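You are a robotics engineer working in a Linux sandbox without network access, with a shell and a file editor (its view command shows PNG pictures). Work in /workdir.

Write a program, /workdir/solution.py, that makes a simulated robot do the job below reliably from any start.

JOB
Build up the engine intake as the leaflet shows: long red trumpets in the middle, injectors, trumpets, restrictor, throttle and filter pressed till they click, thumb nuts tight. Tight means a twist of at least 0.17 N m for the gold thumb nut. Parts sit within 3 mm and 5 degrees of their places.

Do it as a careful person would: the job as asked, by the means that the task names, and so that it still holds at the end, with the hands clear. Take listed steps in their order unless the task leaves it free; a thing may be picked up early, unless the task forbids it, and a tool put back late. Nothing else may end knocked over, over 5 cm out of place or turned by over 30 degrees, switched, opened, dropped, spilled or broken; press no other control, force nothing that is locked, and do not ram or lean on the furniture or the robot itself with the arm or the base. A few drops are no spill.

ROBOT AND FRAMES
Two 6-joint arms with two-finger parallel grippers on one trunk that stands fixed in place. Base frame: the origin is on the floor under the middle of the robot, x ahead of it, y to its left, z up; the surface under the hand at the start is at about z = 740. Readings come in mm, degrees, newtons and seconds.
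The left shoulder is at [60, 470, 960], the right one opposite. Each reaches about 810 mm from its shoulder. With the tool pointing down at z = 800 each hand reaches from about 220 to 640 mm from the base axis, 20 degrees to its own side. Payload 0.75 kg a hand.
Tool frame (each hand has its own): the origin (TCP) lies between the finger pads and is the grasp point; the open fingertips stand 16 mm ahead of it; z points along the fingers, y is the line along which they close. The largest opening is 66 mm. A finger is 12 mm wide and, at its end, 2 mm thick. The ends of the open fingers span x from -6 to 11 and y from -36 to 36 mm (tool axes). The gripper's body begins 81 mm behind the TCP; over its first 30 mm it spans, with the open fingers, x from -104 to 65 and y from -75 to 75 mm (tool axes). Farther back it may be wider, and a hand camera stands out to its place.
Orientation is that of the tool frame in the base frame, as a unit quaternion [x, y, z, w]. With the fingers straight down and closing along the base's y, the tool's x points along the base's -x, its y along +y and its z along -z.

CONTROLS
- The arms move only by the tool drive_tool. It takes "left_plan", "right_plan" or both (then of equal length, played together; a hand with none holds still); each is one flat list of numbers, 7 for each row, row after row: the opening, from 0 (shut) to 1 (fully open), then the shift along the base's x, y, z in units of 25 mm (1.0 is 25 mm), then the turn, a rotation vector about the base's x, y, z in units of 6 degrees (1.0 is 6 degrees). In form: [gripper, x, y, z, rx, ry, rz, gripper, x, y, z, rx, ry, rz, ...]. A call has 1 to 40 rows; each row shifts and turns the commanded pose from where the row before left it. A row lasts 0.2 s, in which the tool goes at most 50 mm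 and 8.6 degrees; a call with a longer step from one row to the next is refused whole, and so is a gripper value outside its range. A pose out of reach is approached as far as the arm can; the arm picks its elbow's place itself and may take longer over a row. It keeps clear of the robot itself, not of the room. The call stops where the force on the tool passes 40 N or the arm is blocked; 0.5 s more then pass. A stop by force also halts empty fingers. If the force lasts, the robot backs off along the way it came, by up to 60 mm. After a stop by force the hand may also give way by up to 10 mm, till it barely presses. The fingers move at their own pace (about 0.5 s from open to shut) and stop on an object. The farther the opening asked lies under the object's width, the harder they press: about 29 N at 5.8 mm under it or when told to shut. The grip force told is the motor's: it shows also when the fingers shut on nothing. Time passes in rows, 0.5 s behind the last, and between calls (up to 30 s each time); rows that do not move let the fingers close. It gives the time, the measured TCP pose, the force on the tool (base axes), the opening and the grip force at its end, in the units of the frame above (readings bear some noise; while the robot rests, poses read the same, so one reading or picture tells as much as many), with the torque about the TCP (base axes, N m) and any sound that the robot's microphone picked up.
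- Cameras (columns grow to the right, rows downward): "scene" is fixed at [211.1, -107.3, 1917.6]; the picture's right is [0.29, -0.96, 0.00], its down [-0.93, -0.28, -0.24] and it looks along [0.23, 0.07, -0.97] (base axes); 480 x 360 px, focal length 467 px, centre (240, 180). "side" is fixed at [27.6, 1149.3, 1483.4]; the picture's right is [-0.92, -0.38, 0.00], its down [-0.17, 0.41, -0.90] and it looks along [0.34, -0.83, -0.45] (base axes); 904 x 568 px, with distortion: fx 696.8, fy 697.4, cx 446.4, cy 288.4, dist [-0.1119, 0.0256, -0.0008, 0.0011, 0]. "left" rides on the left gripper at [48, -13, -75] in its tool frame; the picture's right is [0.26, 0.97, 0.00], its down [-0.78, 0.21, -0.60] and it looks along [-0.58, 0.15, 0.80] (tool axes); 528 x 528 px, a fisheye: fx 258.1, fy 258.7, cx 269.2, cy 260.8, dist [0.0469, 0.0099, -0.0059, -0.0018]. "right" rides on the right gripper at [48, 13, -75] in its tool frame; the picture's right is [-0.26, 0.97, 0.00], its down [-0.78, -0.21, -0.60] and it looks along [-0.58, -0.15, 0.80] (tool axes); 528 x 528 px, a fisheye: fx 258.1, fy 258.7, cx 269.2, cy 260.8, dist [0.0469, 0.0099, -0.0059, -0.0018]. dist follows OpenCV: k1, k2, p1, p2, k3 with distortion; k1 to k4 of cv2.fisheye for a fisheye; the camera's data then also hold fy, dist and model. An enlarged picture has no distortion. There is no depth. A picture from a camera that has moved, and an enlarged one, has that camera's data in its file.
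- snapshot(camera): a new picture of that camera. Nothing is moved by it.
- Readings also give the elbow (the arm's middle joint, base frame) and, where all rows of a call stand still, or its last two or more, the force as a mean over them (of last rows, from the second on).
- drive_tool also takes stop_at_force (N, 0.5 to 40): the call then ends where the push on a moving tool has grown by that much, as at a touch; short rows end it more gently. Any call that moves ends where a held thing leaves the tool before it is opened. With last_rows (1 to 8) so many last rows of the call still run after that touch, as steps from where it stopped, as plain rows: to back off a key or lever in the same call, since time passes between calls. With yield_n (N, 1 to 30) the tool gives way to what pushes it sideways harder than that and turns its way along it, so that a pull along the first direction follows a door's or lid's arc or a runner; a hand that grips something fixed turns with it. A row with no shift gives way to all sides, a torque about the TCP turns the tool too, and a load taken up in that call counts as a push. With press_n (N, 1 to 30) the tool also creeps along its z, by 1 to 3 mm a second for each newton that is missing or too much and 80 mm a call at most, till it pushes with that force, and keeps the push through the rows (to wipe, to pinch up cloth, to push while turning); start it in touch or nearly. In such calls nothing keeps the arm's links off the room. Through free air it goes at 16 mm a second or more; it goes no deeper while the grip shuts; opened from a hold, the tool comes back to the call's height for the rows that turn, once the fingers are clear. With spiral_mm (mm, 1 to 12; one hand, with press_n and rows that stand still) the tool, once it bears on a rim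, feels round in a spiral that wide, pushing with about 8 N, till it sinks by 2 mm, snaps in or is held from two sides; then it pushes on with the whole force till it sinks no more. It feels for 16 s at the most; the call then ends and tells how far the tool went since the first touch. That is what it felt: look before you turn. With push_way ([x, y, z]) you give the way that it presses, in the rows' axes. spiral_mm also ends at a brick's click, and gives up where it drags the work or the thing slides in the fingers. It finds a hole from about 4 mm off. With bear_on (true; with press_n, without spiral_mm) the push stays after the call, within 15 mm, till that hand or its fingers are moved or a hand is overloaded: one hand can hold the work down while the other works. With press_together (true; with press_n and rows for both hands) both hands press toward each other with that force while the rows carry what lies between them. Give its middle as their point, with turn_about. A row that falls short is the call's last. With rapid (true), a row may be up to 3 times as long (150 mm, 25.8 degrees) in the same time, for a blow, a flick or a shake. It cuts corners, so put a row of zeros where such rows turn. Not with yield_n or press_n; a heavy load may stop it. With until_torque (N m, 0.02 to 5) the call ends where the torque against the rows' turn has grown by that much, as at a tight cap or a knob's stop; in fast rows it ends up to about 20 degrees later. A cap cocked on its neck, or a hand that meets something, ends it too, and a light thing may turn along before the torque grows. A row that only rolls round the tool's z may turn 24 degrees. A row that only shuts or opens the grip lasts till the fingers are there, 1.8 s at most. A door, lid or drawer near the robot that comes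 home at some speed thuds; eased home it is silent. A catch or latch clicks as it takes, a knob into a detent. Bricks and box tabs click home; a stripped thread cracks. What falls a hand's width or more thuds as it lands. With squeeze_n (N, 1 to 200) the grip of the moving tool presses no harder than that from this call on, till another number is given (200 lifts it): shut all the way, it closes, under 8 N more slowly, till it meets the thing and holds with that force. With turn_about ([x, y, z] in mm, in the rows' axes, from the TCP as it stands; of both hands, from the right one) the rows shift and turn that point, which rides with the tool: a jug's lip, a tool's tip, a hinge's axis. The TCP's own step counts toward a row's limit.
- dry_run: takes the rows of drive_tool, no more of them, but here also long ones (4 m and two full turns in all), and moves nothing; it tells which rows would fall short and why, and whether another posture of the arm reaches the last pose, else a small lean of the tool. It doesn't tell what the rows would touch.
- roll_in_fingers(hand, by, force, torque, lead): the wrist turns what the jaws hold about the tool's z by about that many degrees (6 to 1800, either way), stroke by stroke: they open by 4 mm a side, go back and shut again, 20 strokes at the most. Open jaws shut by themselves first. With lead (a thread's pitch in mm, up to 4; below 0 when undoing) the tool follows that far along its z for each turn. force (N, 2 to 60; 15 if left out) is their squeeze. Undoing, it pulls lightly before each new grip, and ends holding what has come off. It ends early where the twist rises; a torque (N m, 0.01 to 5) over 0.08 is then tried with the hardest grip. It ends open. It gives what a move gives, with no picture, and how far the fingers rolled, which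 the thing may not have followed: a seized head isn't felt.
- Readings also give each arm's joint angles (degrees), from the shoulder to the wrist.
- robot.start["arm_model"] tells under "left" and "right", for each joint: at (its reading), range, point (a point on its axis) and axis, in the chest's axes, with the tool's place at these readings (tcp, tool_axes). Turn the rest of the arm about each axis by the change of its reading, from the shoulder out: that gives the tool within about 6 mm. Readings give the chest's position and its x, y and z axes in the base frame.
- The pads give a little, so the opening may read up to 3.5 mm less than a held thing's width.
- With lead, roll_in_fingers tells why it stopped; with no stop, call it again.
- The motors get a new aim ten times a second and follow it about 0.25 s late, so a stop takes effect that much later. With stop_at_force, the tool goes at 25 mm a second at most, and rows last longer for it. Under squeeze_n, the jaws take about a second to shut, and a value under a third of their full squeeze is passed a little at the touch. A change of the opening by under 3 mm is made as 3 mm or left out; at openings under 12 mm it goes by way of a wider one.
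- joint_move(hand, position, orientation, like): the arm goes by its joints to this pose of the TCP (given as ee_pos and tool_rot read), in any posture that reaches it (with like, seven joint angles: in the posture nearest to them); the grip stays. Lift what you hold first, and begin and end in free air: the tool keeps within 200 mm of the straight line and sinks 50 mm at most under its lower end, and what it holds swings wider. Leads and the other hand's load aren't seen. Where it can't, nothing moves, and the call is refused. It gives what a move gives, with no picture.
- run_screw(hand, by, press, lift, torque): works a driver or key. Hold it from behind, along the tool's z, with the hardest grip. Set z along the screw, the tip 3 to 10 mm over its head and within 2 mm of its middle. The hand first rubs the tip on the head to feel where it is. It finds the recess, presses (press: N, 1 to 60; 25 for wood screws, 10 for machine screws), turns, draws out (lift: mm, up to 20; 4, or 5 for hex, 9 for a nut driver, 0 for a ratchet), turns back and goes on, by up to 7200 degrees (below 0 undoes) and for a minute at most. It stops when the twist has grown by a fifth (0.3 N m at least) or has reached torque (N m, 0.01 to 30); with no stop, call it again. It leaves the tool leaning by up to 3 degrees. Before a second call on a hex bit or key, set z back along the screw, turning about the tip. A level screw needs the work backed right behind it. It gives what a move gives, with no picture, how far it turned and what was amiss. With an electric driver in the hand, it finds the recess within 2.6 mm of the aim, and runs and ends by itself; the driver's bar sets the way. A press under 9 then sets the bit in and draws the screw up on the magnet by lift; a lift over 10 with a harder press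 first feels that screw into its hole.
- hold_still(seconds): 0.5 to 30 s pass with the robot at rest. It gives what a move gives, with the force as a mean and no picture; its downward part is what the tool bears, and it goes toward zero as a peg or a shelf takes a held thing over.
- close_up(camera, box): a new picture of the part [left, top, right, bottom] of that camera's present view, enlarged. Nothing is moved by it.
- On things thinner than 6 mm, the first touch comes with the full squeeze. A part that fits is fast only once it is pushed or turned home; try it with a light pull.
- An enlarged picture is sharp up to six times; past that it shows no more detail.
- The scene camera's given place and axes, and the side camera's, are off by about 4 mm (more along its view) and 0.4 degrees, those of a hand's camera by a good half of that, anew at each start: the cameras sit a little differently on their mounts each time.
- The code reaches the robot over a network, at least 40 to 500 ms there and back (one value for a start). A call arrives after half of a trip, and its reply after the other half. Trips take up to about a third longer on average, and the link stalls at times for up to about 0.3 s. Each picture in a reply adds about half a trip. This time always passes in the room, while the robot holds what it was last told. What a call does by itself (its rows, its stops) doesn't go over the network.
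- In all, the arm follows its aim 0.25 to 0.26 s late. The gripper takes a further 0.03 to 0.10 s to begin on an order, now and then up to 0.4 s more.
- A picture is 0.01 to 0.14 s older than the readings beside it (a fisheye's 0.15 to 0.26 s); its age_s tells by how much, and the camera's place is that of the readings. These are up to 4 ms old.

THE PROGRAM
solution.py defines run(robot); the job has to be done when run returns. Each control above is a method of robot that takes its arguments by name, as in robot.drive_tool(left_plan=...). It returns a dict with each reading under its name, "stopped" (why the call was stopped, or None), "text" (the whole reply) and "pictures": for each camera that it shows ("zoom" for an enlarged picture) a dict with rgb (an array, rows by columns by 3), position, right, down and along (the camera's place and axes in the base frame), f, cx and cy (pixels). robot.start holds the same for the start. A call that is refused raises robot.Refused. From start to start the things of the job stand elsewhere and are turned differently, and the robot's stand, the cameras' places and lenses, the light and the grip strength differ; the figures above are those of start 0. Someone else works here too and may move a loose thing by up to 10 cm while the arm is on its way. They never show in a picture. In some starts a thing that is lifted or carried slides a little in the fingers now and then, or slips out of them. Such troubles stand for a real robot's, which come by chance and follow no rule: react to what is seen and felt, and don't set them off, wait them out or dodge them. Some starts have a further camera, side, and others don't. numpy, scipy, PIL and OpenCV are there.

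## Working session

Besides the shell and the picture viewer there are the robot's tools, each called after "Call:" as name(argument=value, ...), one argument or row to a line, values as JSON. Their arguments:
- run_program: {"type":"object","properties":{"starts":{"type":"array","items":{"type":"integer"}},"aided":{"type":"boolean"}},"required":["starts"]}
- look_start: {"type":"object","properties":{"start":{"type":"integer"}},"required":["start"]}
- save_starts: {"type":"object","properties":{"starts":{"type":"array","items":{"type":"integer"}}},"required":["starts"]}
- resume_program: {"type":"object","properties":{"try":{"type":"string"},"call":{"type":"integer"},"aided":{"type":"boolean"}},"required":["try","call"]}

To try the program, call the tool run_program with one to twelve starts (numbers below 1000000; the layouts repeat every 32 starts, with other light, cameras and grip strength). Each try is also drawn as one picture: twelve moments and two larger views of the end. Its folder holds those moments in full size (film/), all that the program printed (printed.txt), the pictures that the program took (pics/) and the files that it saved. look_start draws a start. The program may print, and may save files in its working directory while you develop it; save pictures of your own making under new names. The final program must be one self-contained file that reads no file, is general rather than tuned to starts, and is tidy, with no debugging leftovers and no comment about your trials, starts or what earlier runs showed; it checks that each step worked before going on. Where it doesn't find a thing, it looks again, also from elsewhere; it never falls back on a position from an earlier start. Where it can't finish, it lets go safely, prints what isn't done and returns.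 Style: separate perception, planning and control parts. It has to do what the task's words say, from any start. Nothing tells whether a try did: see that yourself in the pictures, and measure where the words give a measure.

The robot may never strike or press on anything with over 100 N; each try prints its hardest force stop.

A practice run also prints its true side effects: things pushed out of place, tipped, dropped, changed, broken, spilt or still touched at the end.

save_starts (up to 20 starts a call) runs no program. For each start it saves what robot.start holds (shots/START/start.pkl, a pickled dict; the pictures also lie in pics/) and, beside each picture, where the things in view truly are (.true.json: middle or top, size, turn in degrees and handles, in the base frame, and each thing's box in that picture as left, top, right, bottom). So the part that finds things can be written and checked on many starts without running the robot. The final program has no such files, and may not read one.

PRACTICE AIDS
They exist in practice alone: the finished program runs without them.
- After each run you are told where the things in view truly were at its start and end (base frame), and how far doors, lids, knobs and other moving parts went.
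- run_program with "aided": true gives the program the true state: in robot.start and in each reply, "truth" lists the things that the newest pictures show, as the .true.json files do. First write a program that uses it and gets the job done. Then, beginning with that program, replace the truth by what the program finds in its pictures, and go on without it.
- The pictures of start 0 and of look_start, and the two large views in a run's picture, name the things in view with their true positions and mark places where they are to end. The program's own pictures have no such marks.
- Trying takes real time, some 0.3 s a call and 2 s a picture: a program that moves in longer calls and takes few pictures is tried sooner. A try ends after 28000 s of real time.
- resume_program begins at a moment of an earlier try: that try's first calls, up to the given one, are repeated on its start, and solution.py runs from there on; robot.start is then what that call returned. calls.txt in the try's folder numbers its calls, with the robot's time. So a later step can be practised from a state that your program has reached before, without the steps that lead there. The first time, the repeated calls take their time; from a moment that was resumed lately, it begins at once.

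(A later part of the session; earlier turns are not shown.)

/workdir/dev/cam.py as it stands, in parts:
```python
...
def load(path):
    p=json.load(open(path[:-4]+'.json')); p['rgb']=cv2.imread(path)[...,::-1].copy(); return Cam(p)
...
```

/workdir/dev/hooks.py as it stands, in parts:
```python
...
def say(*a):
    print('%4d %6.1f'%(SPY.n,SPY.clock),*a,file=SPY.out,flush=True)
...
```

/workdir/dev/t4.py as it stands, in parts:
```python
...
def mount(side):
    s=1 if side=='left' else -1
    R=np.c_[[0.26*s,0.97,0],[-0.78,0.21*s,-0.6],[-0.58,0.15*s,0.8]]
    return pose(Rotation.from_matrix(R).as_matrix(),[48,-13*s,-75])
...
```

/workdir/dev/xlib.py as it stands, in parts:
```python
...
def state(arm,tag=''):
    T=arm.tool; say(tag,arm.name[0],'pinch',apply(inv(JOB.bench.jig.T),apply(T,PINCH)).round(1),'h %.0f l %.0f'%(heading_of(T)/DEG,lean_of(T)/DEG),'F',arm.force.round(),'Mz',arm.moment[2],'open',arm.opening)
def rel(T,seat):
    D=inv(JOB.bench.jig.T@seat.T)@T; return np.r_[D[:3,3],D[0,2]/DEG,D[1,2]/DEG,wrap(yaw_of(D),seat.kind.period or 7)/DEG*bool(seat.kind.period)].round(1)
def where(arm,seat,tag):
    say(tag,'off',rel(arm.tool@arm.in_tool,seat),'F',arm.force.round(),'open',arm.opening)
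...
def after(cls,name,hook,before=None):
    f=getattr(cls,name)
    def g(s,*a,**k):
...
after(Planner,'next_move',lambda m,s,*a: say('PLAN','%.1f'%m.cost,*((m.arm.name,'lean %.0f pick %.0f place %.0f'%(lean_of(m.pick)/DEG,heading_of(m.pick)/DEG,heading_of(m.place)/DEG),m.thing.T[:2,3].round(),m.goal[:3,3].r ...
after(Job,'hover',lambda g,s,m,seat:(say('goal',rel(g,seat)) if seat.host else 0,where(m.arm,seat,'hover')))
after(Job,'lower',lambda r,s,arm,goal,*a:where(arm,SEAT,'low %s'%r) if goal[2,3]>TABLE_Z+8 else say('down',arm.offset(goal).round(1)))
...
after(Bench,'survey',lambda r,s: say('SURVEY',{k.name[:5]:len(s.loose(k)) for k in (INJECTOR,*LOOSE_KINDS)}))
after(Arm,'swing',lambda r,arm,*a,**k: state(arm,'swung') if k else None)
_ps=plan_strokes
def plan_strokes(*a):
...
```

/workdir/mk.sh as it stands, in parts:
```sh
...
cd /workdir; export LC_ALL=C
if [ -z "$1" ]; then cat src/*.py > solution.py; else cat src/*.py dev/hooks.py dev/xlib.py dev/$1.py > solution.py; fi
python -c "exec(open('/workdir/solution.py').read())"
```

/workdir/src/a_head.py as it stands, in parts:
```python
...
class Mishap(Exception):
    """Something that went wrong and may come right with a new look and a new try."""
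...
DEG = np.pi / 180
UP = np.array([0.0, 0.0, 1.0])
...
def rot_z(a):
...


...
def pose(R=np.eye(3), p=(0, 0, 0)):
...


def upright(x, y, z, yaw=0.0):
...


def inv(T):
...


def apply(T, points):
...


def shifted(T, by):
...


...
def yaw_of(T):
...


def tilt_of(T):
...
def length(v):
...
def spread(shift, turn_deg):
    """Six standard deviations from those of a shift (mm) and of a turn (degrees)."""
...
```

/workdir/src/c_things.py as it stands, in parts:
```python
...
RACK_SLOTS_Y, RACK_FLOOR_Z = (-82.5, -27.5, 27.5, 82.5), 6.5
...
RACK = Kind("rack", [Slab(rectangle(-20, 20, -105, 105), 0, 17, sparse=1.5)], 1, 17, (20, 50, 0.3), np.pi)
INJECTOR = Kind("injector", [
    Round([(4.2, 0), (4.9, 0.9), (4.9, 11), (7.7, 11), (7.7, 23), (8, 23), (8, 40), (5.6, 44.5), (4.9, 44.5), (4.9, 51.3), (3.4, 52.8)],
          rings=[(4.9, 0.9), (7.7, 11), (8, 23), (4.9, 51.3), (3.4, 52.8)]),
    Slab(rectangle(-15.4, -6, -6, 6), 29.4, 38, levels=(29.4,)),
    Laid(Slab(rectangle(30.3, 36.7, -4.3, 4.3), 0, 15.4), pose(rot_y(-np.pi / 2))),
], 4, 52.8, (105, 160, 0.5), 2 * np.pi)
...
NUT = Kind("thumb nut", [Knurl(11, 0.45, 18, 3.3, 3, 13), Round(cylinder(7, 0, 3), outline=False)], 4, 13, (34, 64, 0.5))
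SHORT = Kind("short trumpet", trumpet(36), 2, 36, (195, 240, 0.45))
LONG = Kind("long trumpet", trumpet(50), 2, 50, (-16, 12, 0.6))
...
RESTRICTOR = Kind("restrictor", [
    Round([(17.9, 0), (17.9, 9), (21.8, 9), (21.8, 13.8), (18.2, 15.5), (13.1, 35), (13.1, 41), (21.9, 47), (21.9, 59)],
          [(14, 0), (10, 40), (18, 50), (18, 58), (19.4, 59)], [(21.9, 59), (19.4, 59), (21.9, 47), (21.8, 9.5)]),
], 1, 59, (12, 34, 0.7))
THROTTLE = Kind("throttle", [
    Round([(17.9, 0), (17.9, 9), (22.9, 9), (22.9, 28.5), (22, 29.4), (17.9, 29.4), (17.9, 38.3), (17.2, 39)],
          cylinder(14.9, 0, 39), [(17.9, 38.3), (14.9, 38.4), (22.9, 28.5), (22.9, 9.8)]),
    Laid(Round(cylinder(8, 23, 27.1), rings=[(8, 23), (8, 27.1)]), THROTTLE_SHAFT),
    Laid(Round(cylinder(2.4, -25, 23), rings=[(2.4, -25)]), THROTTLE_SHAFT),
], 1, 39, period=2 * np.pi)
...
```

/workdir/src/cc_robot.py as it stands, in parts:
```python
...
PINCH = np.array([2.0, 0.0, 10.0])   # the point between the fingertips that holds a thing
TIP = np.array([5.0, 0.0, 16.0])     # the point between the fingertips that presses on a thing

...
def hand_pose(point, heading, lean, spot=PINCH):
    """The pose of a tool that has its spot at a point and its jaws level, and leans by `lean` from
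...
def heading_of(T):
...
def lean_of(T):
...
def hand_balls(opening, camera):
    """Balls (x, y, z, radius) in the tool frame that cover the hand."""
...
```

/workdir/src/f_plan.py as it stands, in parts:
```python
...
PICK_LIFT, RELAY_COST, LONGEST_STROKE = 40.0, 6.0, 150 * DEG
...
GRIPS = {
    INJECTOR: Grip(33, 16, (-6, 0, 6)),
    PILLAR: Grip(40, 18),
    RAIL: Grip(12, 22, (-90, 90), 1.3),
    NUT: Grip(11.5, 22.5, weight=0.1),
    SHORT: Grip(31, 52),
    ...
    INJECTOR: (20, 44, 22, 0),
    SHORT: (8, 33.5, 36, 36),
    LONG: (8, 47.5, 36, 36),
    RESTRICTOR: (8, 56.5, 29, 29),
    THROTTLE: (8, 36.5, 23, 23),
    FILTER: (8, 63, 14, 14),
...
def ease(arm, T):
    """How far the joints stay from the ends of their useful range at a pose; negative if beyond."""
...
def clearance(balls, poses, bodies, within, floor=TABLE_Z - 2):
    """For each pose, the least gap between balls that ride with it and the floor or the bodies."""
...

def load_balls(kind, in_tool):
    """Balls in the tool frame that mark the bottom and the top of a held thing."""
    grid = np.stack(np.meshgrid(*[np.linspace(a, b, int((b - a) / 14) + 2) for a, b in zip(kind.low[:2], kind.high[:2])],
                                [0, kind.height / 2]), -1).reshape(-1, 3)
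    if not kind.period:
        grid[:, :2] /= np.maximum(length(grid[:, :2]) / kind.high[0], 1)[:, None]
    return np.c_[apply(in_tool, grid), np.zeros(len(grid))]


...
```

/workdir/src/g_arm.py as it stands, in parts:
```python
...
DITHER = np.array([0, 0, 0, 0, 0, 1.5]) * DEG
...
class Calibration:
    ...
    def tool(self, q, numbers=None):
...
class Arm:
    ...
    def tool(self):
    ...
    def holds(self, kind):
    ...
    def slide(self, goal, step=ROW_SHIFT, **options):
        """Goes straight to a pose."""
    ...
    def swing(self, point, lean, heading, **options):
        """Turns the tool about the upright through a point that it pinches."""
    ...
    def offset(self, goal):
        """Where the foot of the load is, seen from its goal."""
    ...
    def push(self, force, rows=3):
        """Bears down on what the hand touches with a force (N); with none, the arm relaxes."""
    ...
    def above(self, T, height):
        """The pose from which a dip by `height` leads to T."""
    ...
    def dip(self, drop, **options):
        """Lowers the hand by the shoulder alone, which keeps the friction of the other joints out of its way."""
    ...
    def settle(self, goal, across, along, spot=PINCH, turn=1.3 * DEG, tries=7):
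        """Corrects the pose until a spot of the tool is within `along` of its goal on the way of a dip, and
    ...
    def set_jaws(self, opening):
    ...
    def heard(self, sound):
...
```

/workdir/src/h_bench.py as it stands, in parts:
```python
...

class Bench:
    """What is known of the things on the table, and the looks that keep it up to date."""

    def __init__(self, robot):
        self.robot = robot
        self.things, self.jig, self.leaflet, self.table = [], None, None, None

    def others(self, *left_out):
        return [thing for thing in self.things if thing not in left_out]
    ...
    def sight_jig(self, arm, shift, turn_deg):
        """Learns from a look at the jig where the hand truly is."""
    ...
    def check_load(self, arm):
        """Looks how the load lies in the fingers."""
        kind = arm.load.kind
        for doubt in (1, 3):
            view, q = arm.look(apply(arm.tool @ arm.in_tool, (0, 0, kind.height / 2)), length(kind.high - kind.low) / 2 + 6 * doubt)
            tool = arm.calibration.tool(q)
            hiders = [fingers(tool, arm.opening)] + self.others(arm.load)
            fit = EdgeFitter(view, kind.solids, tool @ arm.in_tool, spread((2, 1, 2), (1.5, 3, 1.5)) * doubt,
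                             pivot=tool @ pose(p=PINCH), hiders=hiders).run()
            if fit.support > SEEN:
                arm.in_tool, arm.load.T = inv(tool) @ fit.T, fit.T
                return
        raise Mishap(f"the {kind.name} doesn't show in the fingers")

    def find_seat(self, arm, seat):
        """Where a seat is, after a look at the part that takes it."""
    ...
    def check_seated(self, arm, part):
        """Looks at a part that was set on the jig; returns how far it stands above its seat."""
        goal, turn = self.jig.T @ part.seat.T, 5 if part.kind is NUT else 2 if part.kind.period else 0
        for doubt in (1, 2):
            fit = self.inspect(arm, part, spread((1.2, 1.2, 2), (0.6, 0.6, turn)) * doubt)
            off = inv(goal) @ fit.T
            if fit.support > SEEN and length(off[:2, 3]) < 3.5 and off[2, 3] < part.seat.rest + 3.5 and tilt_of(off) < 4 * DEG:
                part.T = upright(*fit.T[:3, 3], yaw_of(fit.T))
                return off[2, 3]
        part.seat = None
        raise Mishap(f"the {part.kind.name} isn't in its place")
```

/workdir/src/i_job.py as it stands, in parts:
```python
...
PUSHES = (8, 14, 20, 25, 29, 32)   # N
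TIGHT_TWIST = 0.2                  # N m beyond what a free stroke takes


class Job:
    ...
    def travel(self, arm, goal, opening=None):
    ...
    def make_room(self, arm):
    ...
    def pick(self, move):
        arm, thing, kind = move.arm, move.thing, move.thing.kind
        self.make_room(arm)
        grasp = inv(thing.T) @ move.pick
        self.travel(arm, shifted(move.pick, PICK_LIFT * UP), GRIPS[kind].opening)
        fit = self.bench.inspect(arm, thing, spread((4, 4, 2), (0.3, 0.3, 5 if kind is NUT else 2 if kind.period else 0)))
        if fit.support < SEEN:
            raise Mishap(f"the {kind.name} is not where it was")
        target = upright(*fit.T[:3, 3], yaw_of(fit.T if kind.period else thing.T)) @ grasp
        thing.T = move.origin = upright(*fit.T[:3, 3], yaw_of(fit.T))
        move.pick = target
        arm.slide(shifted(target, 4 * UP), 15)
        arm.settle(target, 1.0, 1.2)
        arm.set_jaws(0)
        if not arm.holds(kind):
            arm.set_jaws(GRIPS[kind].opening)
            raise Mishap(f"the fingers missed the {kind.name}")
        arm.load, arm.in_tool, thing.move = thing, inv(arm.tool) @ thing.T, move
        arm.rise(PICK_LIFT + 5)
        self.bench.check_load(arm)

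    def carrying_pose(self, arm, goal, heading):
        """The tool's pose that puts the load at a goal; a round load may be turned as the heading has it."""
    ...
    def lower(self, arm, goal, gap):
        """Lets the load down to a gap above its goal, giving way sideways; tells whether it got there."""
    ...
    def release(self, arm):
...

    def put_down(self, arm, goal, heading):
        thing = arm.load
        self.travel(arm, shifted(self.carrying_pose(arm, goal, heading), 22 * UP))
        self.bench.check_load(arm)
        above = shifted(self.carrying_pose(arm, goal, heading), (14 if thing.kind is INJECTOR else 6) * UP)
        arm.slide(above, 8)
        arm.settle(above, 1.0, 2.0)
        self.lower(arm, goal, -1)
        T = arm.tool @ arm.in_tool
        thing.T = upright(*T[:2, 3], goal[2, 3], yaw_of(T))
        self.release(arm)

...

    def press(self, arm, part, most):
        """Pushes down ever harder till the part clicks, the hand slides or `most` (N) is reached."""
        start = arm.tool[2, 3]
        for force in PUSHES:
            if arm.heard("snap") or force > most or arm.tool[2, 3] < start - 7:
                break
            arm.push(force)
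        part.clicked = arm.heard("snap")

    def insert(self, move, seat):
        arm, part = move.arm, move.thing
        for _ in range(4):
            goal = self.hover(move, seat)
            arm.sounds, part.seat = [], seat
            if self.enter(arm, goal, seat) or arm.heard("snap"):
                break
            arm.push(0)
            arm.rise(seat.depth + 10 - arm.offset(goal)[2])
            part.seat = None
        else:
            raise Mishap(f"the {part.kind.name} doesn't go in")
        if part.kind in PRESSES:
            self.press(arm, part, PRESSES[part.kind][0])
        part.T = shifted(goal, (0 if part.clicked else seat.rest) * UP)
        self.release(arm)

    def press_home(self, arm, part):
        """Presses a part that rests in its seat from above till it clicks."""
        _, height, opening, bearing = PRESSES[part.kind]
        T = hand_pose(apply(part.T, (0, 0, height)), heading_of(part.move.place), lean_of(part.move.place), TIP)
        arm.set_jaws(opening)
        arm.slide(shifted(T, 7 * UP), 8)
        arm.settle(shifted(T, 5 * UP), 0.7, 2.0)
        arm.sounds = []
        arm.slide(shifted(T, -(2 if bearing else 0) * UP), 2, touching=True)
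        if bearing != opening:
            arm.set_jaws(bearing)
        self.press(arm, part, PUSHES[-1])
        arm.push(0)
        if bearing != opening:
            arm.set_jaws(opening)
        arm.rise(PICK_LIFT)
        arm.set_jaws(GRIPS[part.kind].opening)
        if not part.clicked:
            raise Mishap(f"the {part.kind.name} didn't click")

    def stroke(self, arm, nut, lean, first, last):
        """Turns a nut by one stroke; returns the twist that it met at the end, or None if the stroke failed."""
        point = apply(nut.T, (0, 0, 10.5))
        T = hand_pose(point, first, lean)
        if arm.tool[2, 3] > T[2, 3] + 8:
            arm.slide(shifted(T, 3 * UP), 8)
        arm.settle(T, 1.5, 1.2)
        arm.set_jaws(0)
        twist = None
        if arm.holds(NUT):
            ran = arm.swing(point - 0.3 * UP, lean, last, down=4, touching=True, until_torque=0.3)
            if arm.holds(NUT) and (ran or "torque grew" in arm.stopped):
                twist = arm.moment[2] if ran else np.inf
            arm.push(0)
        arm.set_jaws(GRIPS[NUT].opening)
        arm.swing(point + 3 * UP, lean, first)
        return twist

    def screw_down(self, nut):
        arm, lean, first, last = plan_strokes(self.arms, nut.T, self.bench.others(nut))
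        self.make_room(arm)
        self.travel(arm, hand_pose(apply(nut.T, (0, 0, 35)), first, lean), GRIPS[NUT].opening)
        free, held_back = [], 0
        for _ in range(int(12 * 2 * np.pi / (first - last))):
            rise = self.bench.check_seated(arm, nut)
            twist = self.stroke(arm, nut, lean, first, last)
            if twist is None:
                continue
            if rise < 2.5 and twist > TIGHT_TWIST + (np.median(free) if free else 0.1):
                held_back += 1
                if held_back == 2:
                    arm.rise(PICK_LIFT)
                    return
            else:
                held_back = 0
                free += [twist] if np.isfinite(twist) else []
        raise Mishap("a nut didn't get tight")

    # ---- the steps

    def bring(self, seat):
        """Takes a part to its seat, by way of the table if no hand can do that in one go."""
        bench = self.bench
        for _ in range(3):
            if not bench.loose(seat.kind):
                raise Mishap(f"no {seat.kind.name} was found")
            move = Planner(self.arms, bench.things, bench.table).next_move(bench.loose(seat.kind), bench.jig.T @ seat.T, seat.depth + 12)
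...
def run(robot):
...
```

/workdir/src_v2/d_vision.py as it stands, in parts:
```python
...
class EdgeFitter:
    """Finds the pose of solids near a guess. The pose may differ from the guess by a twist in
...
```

```bash
cd /workdir
python - <<'E'
import re
p='src/i_job.py'; s=open(p).read()
a=s.index("    def put_down(self"); b=s.index("    def press(self")
s=s[:a]+'''    def aim(self, arm, goal, heading, depth):
        """Brings the load to just above a goal that takes it `depth` deep, and dips it in; tells whether it went in."""
        start = arm.above(shifted(self.carrying_pose(arm, goal, heading), depth * UP), 5.5)
        arm.slide(start, 5)
        arm.settle(start, 0.6, 2.5, arm.in_tool[:3, 3], (0.45 if arm.load.kind.high[1] > 100 else 1.3) * DEG)
        arm.dip(arm.offset(goal)[2] - depth + 5, touching=True)
        if depth and arm.offset(goal)[2] > depth - 3:
            arm.push(4)
        return not depth or arm.offset(goal)[2] < depth - 3

    def put_down(self, arm, goal, heading):
        thing = arm.load
        depth = RACK.height - RACK_FLOOR_Z if thing.kind is INJECTOR else 0
        self.travel(arm, shifted(self.carrying_pose(arm, goal, heading), (depth + 16) * UP))
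        for shift in AIMS:
            self.bench.check_load(arm)
            if self.aim(arm, shifted(goal, shift), heading, depth):
                break
            arm.push(0)
            arm.rise(14)
        self.lower(arm, goal, -1)
        T = arm.tool @ arm.in_tool
        thing.T = upright(*T[:2, 3], goal[2, 3], yaw_of(T))
        self.release(arm)

    # ---- fitting parts

    def hover(self, move, seat):
        """Holds the load above its seat and looks at both; returns where the seat is seen to be."""
        arm, goal = move.arm, self.bench.jig.T @ seat.T
        high = shifted(self.carrying_pose(arm, goal, heading_of(move.place)), (seat.depth + 16) * UP)
        if length(arm.offset(goal)[:2]) > 10:
            self.travel(arm, high)
        else:
            arm.slide(high, 8)
        self.bench.check_load(arm)
        self.bench.sight_jig(arm, 2, 0.7)
        goal = self.bench.find_seat(arm, seat)
        T = self.carrying_pose(arm, goal, heading_of(move.place))
        if abs(lean_of(T) - lean_of(move.place)) > 4 * DEG and not has_room(arm, T, self.bench.others(arm.load)):
            raise Mishap(f"the {arm.load.kind.name} lies askew in the fingers")
        return goal

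    def bed_down(self, arm, goal, seat):
        """Lets a load that has entered its seat down into it; tells whether it rests there."""
        self.lower(arm, goal, seat.rest)
        arm.push(5)
        self.bench.check_load(arm)
        off = inv(goal) @ arm.load.T
        return off[2, 3] < seat.rest + 3 and length(off[:2, 3]) < 3.5 and tilt_of(off) < 4 * DEG

'''+s[b:]
a=s.index("        for _ in range(4):\n            goal = self.hover"); b=s.index("        else:\n            raise Mishap(f\"the {part.kind.name} doesn't go in\")")
s=s[:a]+'''        for shift in AIMS:
            goal = self.hover(move, seat)
            arm.sounds, part.seat = [], seat
            entered = self.aim(arm, shifted(goal, shift), heading_of(move.place), seat.depth)
            if entered and self.bed_down(arm, goal, seat) or arm.heard("snap"):
                break
            arm.push(0)
            arm.rise(seat.depth + 10 - arm.offset(goal)[2])
            part.seat = None
'''+s[b:]
a=s.index("        arm.set_jaws(opening)\n        arm.slide(shifted(T, 7"); b=s.index("        if bearing != opening:\n            arm.set_jaws(bearing)")
s=s[:a]+'''        start = arm.above(T, 5.5)
        arm.set_jaws(opening)
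        arm.slide(start, 8)
        arm.settle(start, 0.6, 2.5, TIP)
        arm.sounds = []
        arm.dip(apply(arm.tool, TIP)[2] - apply(T, TIP)[2] + (3 if bearing else 0), touching=True)
'''+s[b:]
a=s.index("    def stroke(self"); b=s.index("    # ---- the steps")
s=s[:a]+'''    def stroke(self, arm, nut, lean, first, last):
        """Turns a nut by one stroke, bit by bit; tells whether it held the fingers back."""
        point = apply(nut.T, (0, 0, 10.5))
        T = hand_pose(point, first, lean)
        if arm.tool[2, 3] > T[2, 3] + 8:
            arm.slide(shifted(T, 3 * UP), 8)
        arm.settle(T, 1.5, 1.2)
        arm.set_jaws(0)
        held_back, start = False, apply(arm.tool, PINCH)
        for heading in np.linspace(first, last, int(np.ceil((first - last) / (31 * DEG))) + 1)[1:]:
            if held_back or not arm.holds(NUT):
                break
            arm.swing(point - 0.3 * UP, lean, heading, down=3, touching=True, until_torque=0.3)
            held_back = arm.holds(NUT) and ("torque grew" in arm.stopped or arm.moment[2] > TIGHT_TWIST
                                            or length((apply(arm.tool, PINCH) - start)[:2]) > 5)
        arm.push(0)
        arm.set_jaws(GRIPS[NUT].opening)
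        arm.swing(point + 3 * UP, lean, first)
        return held_back

    def screw_down(self, nut):
        arm, lean, first, last = plan_strokes(self.arms, nut.T, self.bench.others(nut))
        self.make_room(arm)
        self.travel(arm, hand_pose(apply(nut.T, (0, 0, 35)), first, lean), GRIPS[NUT].opening)
        in_a_row = 0
        for _ in range(int(12 * 2 * np.pi / (first - last))):
            rise = self.bench.check_seated(arm, nut)
            in_a_row = in_a_row + 1 if self.stroke(arm, nut, lean, first, last) and rise < 2.5 else 0
            if in_a_row == 3:
                arm.rise(PICK_LIFT)
                return
        raise Mishap("a nut didn't get tight")

'''+s[b:]
s=s.replace('TIGHT_TWIST = 0.2                  # N m beyond what a free stroke takes\n','''TIGHT_TWIST = 0.38                 # N m as read, with the friction of the joints
AIMS = [np.zeros(3)] * 2 + [rot_z(a * DEG)[:, 0] * 1.2 for a in (0, 144, 288, 72, 216)]
''')
s=s.replace("spread((4, 4, 2), (0.3, 0.3, 5 if kind is NUT else 2 if kind.period else 0))","spread((4, 4, 2), (0.3, 0.3, spin_doubt(kind)))")
open(p,'w').write(s)

p='src/h_bench.py'; s=open(p).read()
s=s.replace('''class Bench:''','''def spin_doubt(kind):
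    """By how many degrees a thing may be turned about its axis from where it is thought to be."""
    return 5 if kind in (INJECTOR, THROTTLE, NUT) else 1.5 if kind.period else 0


class Bench:''')
s=s.replace('''            fit = EdgeFitter(view, kind.solids, tool @ arm.in_tool, spread((2, 1, 2), (1.5, 3, 1.5)) * doubt,
                             pivot=tool @ pose(p=PINCH), hiders=hiders).run()''','''            pinch = upright(*apply(tool, PINCH), heading_of(tool))
            fit = EdgeFitter(view, kind.solids, tool @ arm.in_tool, spread((2, 1, 2), (1.5, 3, spin_doubt(kind))) * doubt,
                             pivot=pinch, hiders=hiders).run()''')
s=s.replace('''        goal, turn = self.jig.T @ part.seat.T, 5 if part.kind is NUT else 2 if part.kind.period else 0
''','''        goal = self.jig.T @ part.seat.T
''').replace("(0.6, 0.6, turn)","(0.6, 0.6, spin_doubt(part.kind))")
open(p,'w').write(s)

p='src/f_plan.py'; s=open(p).read()
s=s.replace('''    SHORT: (8, 33.5, 36, 36),
    LONG: (8, 47.5, 36, 36),
    RESTRICTOR: (8, 56.5, 29, 29),
    THROTTLE: (8, 36.5, 23, 23),''','''    SHORT: (8, 36, 44, 44),
    LONG: (8, 50, 44, 44),
    RESTRICTOR: (8, 59, 36, 36),
    THROTTLE: (8, 39, 28.5, 28.5),''')
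s=s.replace('''def load_balls(''','''def has_room(arm, T, obstacles):
    """Whether the arm can take the hand, as it is now, to a pose, and the hand touches nothing there."""
    return ease(arm, T) > -4 * DEG and clearance(hand_balls(arm.opening, arm.mount[:3, 3]), T, obstacles, 6.0)[0] > 0


def load_balls(''')
open(p,'w').write(s)
p='src/cc_robot.py'; s=open(p).read()
s=s.replace("TIP = np.array([5.0, 0.0, 16.0]) ","TIP = np.array([7.5, 0.0, 15.5]) ")
open(p,'w').write(s)

p='dev/xlib.py'; s=open(p).read()
s=s.replace("after(Job,'hover',lambda g,s,m,seat:(say('goal',rel(g,seat)) if seat.host else 0,where(m.arm,seat,'hover')))","""after(Job,'hover',lambda g,s,m,seat:(say('goal',rel(g,seat)) if seat.host else 0))
after(Arm,'dip',None,lambda arm,*a,**k: where(arm,SEAT,'hover') if arm.load and arm.load.seat else state(arm,'hover'))
after(Job,'aim',lambda r,s,arm,*a: where(arm,SEAT,'AIM %s'%r) if arm.load.seat else say('AIM',r))
after(Arm,'settle',lambda r,arm,*a,**k: None if r else say('UNSETTLED',(arm.q/DEG).round()))
after(Job,'stroke',lambda r,s,*a: (say('stroke',r,' '.join(SEG)),SEG.clear()))
SEG=[]""")
s=s.replace("after(Arm,'swing',lambda r,arm,*a,**k: state(arm,'swung') if k else None)","after(Arm,'swing',lambda r,arm,point,*a,**k: SEG.append('[%.2f %.1f z%.1f o%.1f%s]'%(arm.moment[2],length((apply(arm.tool,PINCH)-point)[:2]),apply(arm.tool,PINCH)[2]-point[2],arm.opening,'' if r else ' STOP')) if k else None)")
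open(p,'w').write(s)
E
./mk.sh x8 && echo OK
```

```text
OK
```

Call:
run_program(
  starts=[0,1,2,3,5,6],
  aided=true,
)

```text
start 0: the program ran to its end; ended at 4268 s after 2220 calls; force stops 8, the hardest at 40 N; side effects: none; picture: runs/025_start0/film.png
truly, at the start (base frame, mm): rail pillar middle [574.0, 230.0, 763.0], turned -113.0 degrees; rail pillar middle [697.0, 183.0, 763.0], turned -118.0 degrees; fuel rail middle [296.0, -78.0, 749.0], turned -83.0 degrees; plenum cover middle [596.0, 344.0, 778.0], turned 1.0 degrees; fuel injector middle [383.0, 102.0, 773.0], turned -83.0 degrees; fuel injector middle [390.0, 48.0, 773.0], turned -83.0 degrees; fuel injector middle [396.0, -7.0, 773.0], turned -83.0 degrees; fuel injector middle [403.0, -61.0, 773.0], turned -83.0 degrees; gold thumb nut middle [328.0, 114.0, 746.0], turned -94.0 degrees; gold thumb nut middle [306.0, 165.0, 746.0], turned -103.0 degrees; short intake trumpet middle [344.0, -258.0, 758.0], turned -93.0 degrees; long intake trumpet middle [317.0, -342.0, 765.0], turned -124.0 degrees; long intake trumpet middle [492.0, -240.0, 765.0], turned -101.0 degrees; short intake trumpet middle [420.0, -395.0, 758.0], turned -108.0 degrees; gold thumb nut middle [524.0, 135.0, 746.0], turned -76.0 degrees; gold thumb nut middle [624.0, 174.0, 746.0], turned -63.0 degrees
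truly, at the end (base frame, mm): rail pillar middle [477.0, -106.0, 777.0], turned 171.0 degrees; rail pillar middle [477.0, 35.0, 777.0], turned 179.0 degrees; fuel rail middle [477.0, -35.0, 809.0], turned -90.0 degrees; plenum cover middle [554.0, -34.0, 834.0], turned -90.0 degrees; fuel injector middle [473.0, 70.0, 782.0], turned -90.0 degrees; fuel injector middle [473.0, 0.0, 782.0], turned -90.0 degrees; fuel injector middle [473.0, -140.0, 782.0], turned -91.0 degrees; fuel injector middle [473.0, -70.0, 782.0], turned -89.0 degrees; gold thumb nut middle [477.0, -105.0, 824.0], turned -87.0 degrees; gold thumb nut middle [555.0, -105.0, 864.0], turned -167.0 degrees; short intake trumpet middle [555.0, 70.0, 806.0], turned -31.0 degrees; long intake trumpet middle [555.0, -70.0, 813.0], turned -40.0 degrees; long intake trumpet middle [555.0, 0.0, 813.0], turned -126.0 degrees; short intake trumpet middle [555.0, -140.0, 806.0], turned -23.0 degrees; gold thumb nut middle [555.0, 35.0, 864.0], turned 172.0 degrees; gold thumb nut middle [477.0, 35.0, 824.0], turned -113.0 degrees
784 MISHAP the short trumpet lies askew in the fingers
1336 MISHAP the thumb nut is not where it was
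1877 MISHAP a nut didn't get tight
2082 MISHAP the restrictor didn't click
2106 MISHAP the restrictor didn't click
done 10 clock 4268.2
real 3435s

start 1: the program ran to its end; ended at 2651 s after 1696 calls; force stops 3, the hardest at 40 N; side effects: none; picture: runs/025_start1/film.png
truly, at the start (base frame, mm): rail pillar middle [507.0, 198.0, 763.0], turned -86.0 degrees; rail pillar middle [564.0, 248.0, 763.0], turned -76.0 degrees; fuel rail middle [265.0, -92.0, 749.0], turned -93.0 degrees; plenum cover middle [439.0, 337.0, 778.0], turned -3.0 degrees; fuel injector middle [347.0, 135.0, 773.0], turned -91.0 degrees; fuel injector middle [346.0, 80.0, 773.0], turned -91.0 degrees; fuel injector middle [345.0, 25.0, 773.0], turned -91.0 degrees; fuel injector middle [344.0, -30.0, 773.0], turned -91.0 degrees; gold thumb nut middle [287.0, 219.0, 746.0], turned -118.0 degrees; gold thumb nut middle [338.0, 226.0, 746.0], turned -121.0 degrees; short intake trumpet middle [458.0, -193.0, 758.0], turned -89.0 degrees; long intake trumpet middle [340.0, -282.0, 765.0], turned -81.0 degrees; long intake trumpet middle [348.0, -141.0, 765.0], turned -92.0 degrees; short intake trumpet middle [380.0, -407.0, 758.0], turned -83.0 degrees; gold thumb nut middle [393.0, 225.0, 746.0], turned -79.0 degrees; gold thumb nut middle [512.0, 237.0, 746.0], turned -102.0 degrees
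truly, at the end (base frame, mm): rail pillar middle [427.0, 84.0, 777.0], turned -126.0 degrees; rail pillar middle [427.0, -55.0, 777.0], turned -133.0 degrees; fuel rail middle [427.0, 14.0, 809.0], turned -90.0 degrees; plenum cover middle [505.0, 14.0, 834.0], turned -90.0 degrees; fuel injector middle [423.0, -20.0, 782.0], turned -89.0 degrees; fuel injector middle [423.0, 120.0, 782.0], turned -90.0 degrees; fuel injector middle [423.0, 50.0, 782.0], turned -90.0 degrees; fuel injector middle [423.0, -90.0, 782.0], turned -90.0 degrees; gold thumb nut middle [505.0, 85.0, 864.0], turned -87.0 degrees; gold thumb nut middle [505.0, -55.0, 864.0], turned -114.0 degrees; short intake trumpet middle [505.0, 120.0, 806.0], turned -112.0 degrees; long intake trumpet middle [505.0, -20.0, 813.0], turned -29.0 degrees; long intake trumpet middle [505.0, 50.0, 813.0], turned -89.0 degrees; short intake trumpet middle [505.0, -90.0, 806.0], turned -1.0 degrees; gold thumb nut middle [427.0, 85.0, 824.0], turned -99.0 degrees; gold thumb nut middle [427.0, -55.0, 824.0], turned -179.0 degrees
527 MISHAP the thumb nut is not where it was
1535 MISHAP the restrictor didn't click
1655 MISHAP the air filter isn't in its place
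1664 MISHAP no air filter was found
1672 MISHAP no air filter was found
1680 MISHAP no air filter was found
1688 MISHAP no air filter was found
1696 MISHAP no air filter was found
TROUBLE no air filter was found
done 9 clock 2632.4
real 2122s

start 2: the program ran to its end; ended at 2458 s after 1174 calls; force stops 11, the hardest at 40 N; side effects: none; picture: runs/025_start2/film.png
truly, at the start (base frame, mm): rail pillar middle [548.0, 244.0, 763.0], turned -109.0 degrees; rail pillar middle [625.0, 224.0, 763.0], turned -82.0 degrees; fuel rail middle [299.0, 17.0, 749.0], turned -90.0 degrees; plenum cover middle [581.0, 394.0, 778.0], turned -27.0 degrees; fuel injector middle [400.0, 47.0, 773.0], turned -106.0 degrees; fuel injector middle [385.0, -6.0, 773.0], turned -106.0 degrees; fuel injector middle [370.0, -58.0, 773.0], turned -106.0 degrees; fuel injector middle [354.0, -111.0, 773.0], turned -106.0 degrees; gold thumb nut middle [353.0, 122.0, 746.0], turned -79.0 degrees; gold thumb nut middle [388.0, 260.0, 746.0], turned -105.0 degrees; short intake trumpet middle [415.0, -224.0, 758.0], turned -77.0 degrees; long intake trumpet middle [315.0, -188.0, 765.0], turned -110.0 degrees; long intake trumpet middle [494.0, -200.0, 765.0], turned -87.0 degrees; short intake trumpet middle [471.0, -389.0, 758.0], turned -56.0 degrees; gold thumb nut middle [569.0, 183.0, 746.0], turned -126.0 degrees; gold thumb nut middle [375.0, 184.0, 746.0], turned -68.0 degrees
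truly, at the end (base frame, mm): rail pillar middle [477.0, 85.0, 777.0], turned -140.0 degrees; rail pillar middle [476.0, -55.0, 777.0], turned -95.0 degrees; fuel rail middle [477.0, 14.0, 809.0], turned -90.0 degrees; plenum cover middle [581.0, 394.0, 778.0], turned -27.0 degrees; fuel injector middle [473.0, 50.0, 782.0], turned -91.0 degrees; fuel injector middle [473.0, 120.0, 782.0], turned -90.0 degrees; fuel injector middle [473.0, -20.0, 782.0], turned -89.0 degrees; fuel injector middle [473.0, -90.0, 782.0], turned -91.0 degrees; gold thumb nut middle [477.0, -55.0, 824.0], turned -78.0 degrees; gold thumb nut middle [388.0, 260.0, 746.0], turned -105.0 degrees; short intake trumpet middle [555.0, 120.0, 806.0], turned -19.0 degrees; long intake trumpet middle [555.0, 50.0, 813.0], turned -120.0 degrees; long intake trumpet middle [555.0, -20.0, 814.0], turned -90.0 degrees; short intake trumpet middle [471.0, -389.0, 758.0], turned -56.0 degrees; gold thumb nut middle [569.0, 183.0, 746.0], turned -126.0 degrees; gold thumb nut middle [477.0, 85.0, 824.0], turned -56.0 degrees
586 MISHAP the thumb nut doesn't go in
1040 MISHAP the long trumpet didn't click
1064 MISHAP the long trumpet didn't click
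1089 MISHAP the long trumpet didn't click
1117 MISHAP the long trumpet didn't click
1143 MISHAP the long trumpet didn't click
1173 MISHAP the long trumpet didn't click
TROUBLE the long trumpet didn't click
done 4 clock 2458.3
real 1762s

start 3: the program ran to its end; ended at 3135 s after 1771 calls; force stops 5, the hardest at 40 N; side effects: none; picture: runs/025_start3/film.png
truly, at the start (base frame, mm): rail pillar middle [608.0, 207.0, 763.0], turned -61.0 degrees; rail pillar middle [676.0, 220.0, 763.0], turned -112.0 degrees; fuel rail middle [270.0, 10.0, 749.0], turned -83.0 degrees; plenum cover middle [474.0, 373.0, 778.0], turned 19.0 degrees; fuel injector middle [348.0, 48.0, 773.0], turned -87.0 degrees; fuel injector middle [351.0, -7.0, 773.0], turned -87.0 degrees; fuel injector middle [353.0, -62.0, 773.0], turned -87.0 degrees; fuel injector middle [356.0, -117.0, 773.0], turned -87.0 degrees; gold thumb nut middle [316.0, 179.0, 746.0], turned -111.0 degrees; gold thumb nut middle [366.0, 159.0, 746.0], turned -62.0 degrees; short intake trumpet middle [367.0, -195.0, 758.0], turned -87.0 degrees; long intake trumpet middle [286.0, -197.0, 765.0], turned -60.0 degrees; long intake trumpet middle [469.0, -210.0, 765.0], turned -97.0 degrees; short intake trumpet middle [402.0, -413.0, 758.0], turned -77.0 degrees; gold thumb nut middle [497.0, 206.0, 746.0], turned -92.0 degrees; gold thumb nut middle [574.0, 258.0, 746.0], turned -63.0 degrees
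truly, at the end (base frame, mm): rail pillar middle [427.0, -56.0, 777.0], turned -142.0 degrees; rail pillar middle [427.0, 85.0, 777.0], turned -178.0 degrees; fuel rail middle [427.0, 15.0, 809.0], turned -90.0 degrees; plenum cover middle [505.0, 16.0, 834.0], turned -89.0 degrees; fuel injector middle [423.0, 120.0, 782.0], turned -91.0 degrees; fuel injector middle [423.0, -20.0, 782.0], turned -90.0 degrees; fuel injector middle [423.0, -90.0, 782.0], turned -90.0 degrees; fuel injector middle [423.0, 50.0, 782.0], turned -90.0 degrees; gold thumb nut middle [505.0, 85.0, 864.0], turned 171.0 degrees; gold thumb nut middle [505.0, -55.0, 864.0], turned -145.0 degrees; short intake trumpet middle [505.0, 120.0, 806.0], turned -36.0 degrees; long intake trumpet middle [505.0, -20.0, 813.0], turned -117.0 degrees; long intake trumpet middle [505.0, 50.0, 813.0], turned -117.0 degrees; short intake trumpet middle [505.0, -90.0, 806.0], turned -94.0 degrees; gold thumb nut middle [427.0, 85.0, 824.0], turned -103.0 degrees; gold thumb nut middle [427.0, -55.0, 824.0], turned -129.0 degrees
1574 MISHAP the restrictor didn't click
1608 MISHAP the throttle has left the fingers
1665 MISHAP the throttle didn't click
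1692 MISHAP the throttle didn't click
1718 MISHAP the throttle didn't click
1744 MISHAP the throttle didn't click
1770 MISHAP the throttle didn't click
TROUBLE the throttle didn't click
done 8 clock 3135.4
real 2548s

start 5: the program ran to its end; ended at 2965 s after 1727 calls; force stops 0; side effects: none; picture: runs/025_start5/film.png
truly, at the start (base frame, mm): rail pillar middle [556.0, 213.0, 763.0], turned -56.0 degrees; rail pillar middle [555.0, 254.0, 763.0], turned -113.0 degrees; fuel rail middle [285.0, 34.0, 749.0], turned -88.0 degrees; plenum cover middle [483.0, 386.0, 778.0], turned -24.0 degrees; fuel injector middle [405.0, 108.0, 773.0], turned -92.0 degrees; fuel injector middle [403.0, 53.0, 773.0], turned -92.0 degrees; fuel injector middle [400.0, -2.0, 773.0], turned -92.0 degrees; fuel injector middle [398.0, -57.0, 773.0], turned -92.0 degrees; gold thumb nut middle [334.0, 214.0, 746.0], turned -80.0 degrees; gold thumb nut middle [343.0, 124.0, 746.0], turned -96.0 degrees; short intake trumpet middle [435.0, -172.0, 758.0], turned -112.0 degrees; long intake trumpet middle [343.0, -289.0, 765.0], turned -119.0 degrees; long intake trumpet middle [524.0, -176.0, 765.0], turned -103.0 degrees; short intake trumpet middle [411.0, -410.0, 758.0], turned -106.0 degrees; gold thumb nut middle [396.0, 212.0, 746.0], turned -69.0 degrees; gold thumb nut middle [421.0, 168.0, 746.0], turned -105.0 degrees
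truly, at the end (base frame, mm): rail pillar middle [477.0, -55.0, 777.0], turned -52.0 degrees; rail pillar middle [477.0, 85.0, 777.0], turned -150.0 degrees; fuel rail middle [478.0, 15.0, 809.0], turned -90.0 degrees; plenum cover middle [554.0, 15.0, 834.0], turned -90.0 degrees; fuel injector middle [473.0, 120.0, 782.0], turned -89.0 degrees; fuel injector middle [473.0, -20.0, 782.0], turned -90.0 degrees; fuel injector middle [473.0, 50.0, 782.0], turned -90.0 degrees; fuel injector middle [473.0, -90.0, 782.0], turned -90.0 degrees; gold thumb nut middle [555.0, 85.0, 864.0], turned -43.0 degrees; gold thumb nut middle [477.0, -55.0, 824.0], turned -100.0 degrees; short intake trumpet middle [555.0, 120.0, 806.0], turned -60.0 degrees; long intake trumpet middle [555.0, -20.0, 813.0], turned -52.0 degrees; long intake trumpet middle [555.0, 50.0, 813.0], turned -125.0 degrees; short intake trumpet middle [555.0, -90.0, 806.0], turned -38.0 degrees; gold thumb nut middle [555.0, -55.0, 864.0], turned -54.0 degrees; gold thumb nut middle [477.0, 85.0, 824.0], turned -146.0 degrees
done 10 clock 2964.9
real 2367s

start 6: the program ran to its end; ended at 3038 s after 1922 calls; force stops 3, the hardest at 40 N; side effects: none; picture: runs/025_start6/film.png
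truly, at the start (base frame, mm): rail pillar middle [652.0, 249.0, 763.0], turned -129.0 degrees; rail pillar middle [576.0, 209.0, 763.0], turned -124.0 degrees; fuel rail middle [306.0, 42.0, 749.0], turned -97.0 degrees; plenum cover middle [440.0, 389.0, 778.0], turned 30.0 degrees; fuel injector middle [405.0, 171.0, 773.0], turned -98.0 degrees; fuel injector middle [397.0, 117.0, 773.0], turned -98.0 degrees; fuel injector middle [389.0, 62.0, 773.0], turned -98.0 degrees; fuel injector middle [381.0, 8.0, 773.0], turned -98.0 degrees; gold thumb nut middle [318.0, 249.0, 746.0], turned -110.0 degrees; gold thumb nut middle [486.0, 194.0, 746.0], turned -99.0 degrees; short intake trumpet middle [345.0, -178.0, 758.0], turned -89.0 degrees; long intake trumpet middle [324.0, -271.0, 765.0], turned -89.0 degrees; long intake trumpet middle [527.0, -169.0, 765.0], turned -66.0 degrees; short intake trumpet middle [578.0, -417.0, 758.0], turned -57.0 degrees; gold thumb nut middle [378.0, 229.0, 746.0], turned -104.0 degrees; gold thumb nut middle [440.0, 238.0, 746.0], turned -99.0 degrees
truly, at the end (base frame, mm): rail pillar middle [477.0, -56.0, 777.0], turned 148.0 degrees; rail pillar middle [477.0, 85.0, 777.0], turned -169.0 degrees; fuel rail middle [477.0, 15.0, 809.0], turned -90.0 degrees; plenum cover middle [554.0, 15.0, 834.0], turned -90.0 degrees; fuel injector middle [473.0, 50.0, 782.0], turned -90.0 degrees; fuel injector middle [473.0, 120.0, 782.0], turned -89.0 degrees; fuel injector middle [473.0, -20.0, 782.0], turned -91.0 degrees; fuel injector middle [473.0, -90.0, 782.0], turned -89.0 degrees; gold thumb nut middle [555.0, 85.0, 864.0], turned 149.0 degrees; gold thumb nut middle [477.0, -55.0, 824.0], turned -83.0 degrees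; short intake trumpet middle [555.0, 120.0, 806.0], turned -92.0 degrees; long intake trumpet middle [555.0, -20.0, 813.0], turned -33.0 degrees; long intake trumpet middle [555.0, 50.0, 813.0], turned -91.0 degrees; short intake trumpet middle [555.0, -90.0, 806.0], turned -5.0 degrees; gold thumb nut middle [555.0, -55.0, 864.0], turned 162.0 degrees; gold thumb nut middle [477.0, 85.0, 824.0], turned -132.0 degrees
879 MISHAP the long trumpet is not where it was
969 MISHAP the plenum cover has left the fingers
1824 MISHAP the throttle didn't click
1848 MISHAP the throttle didn't click
done 10 clock 3038.0
real 2465s
```

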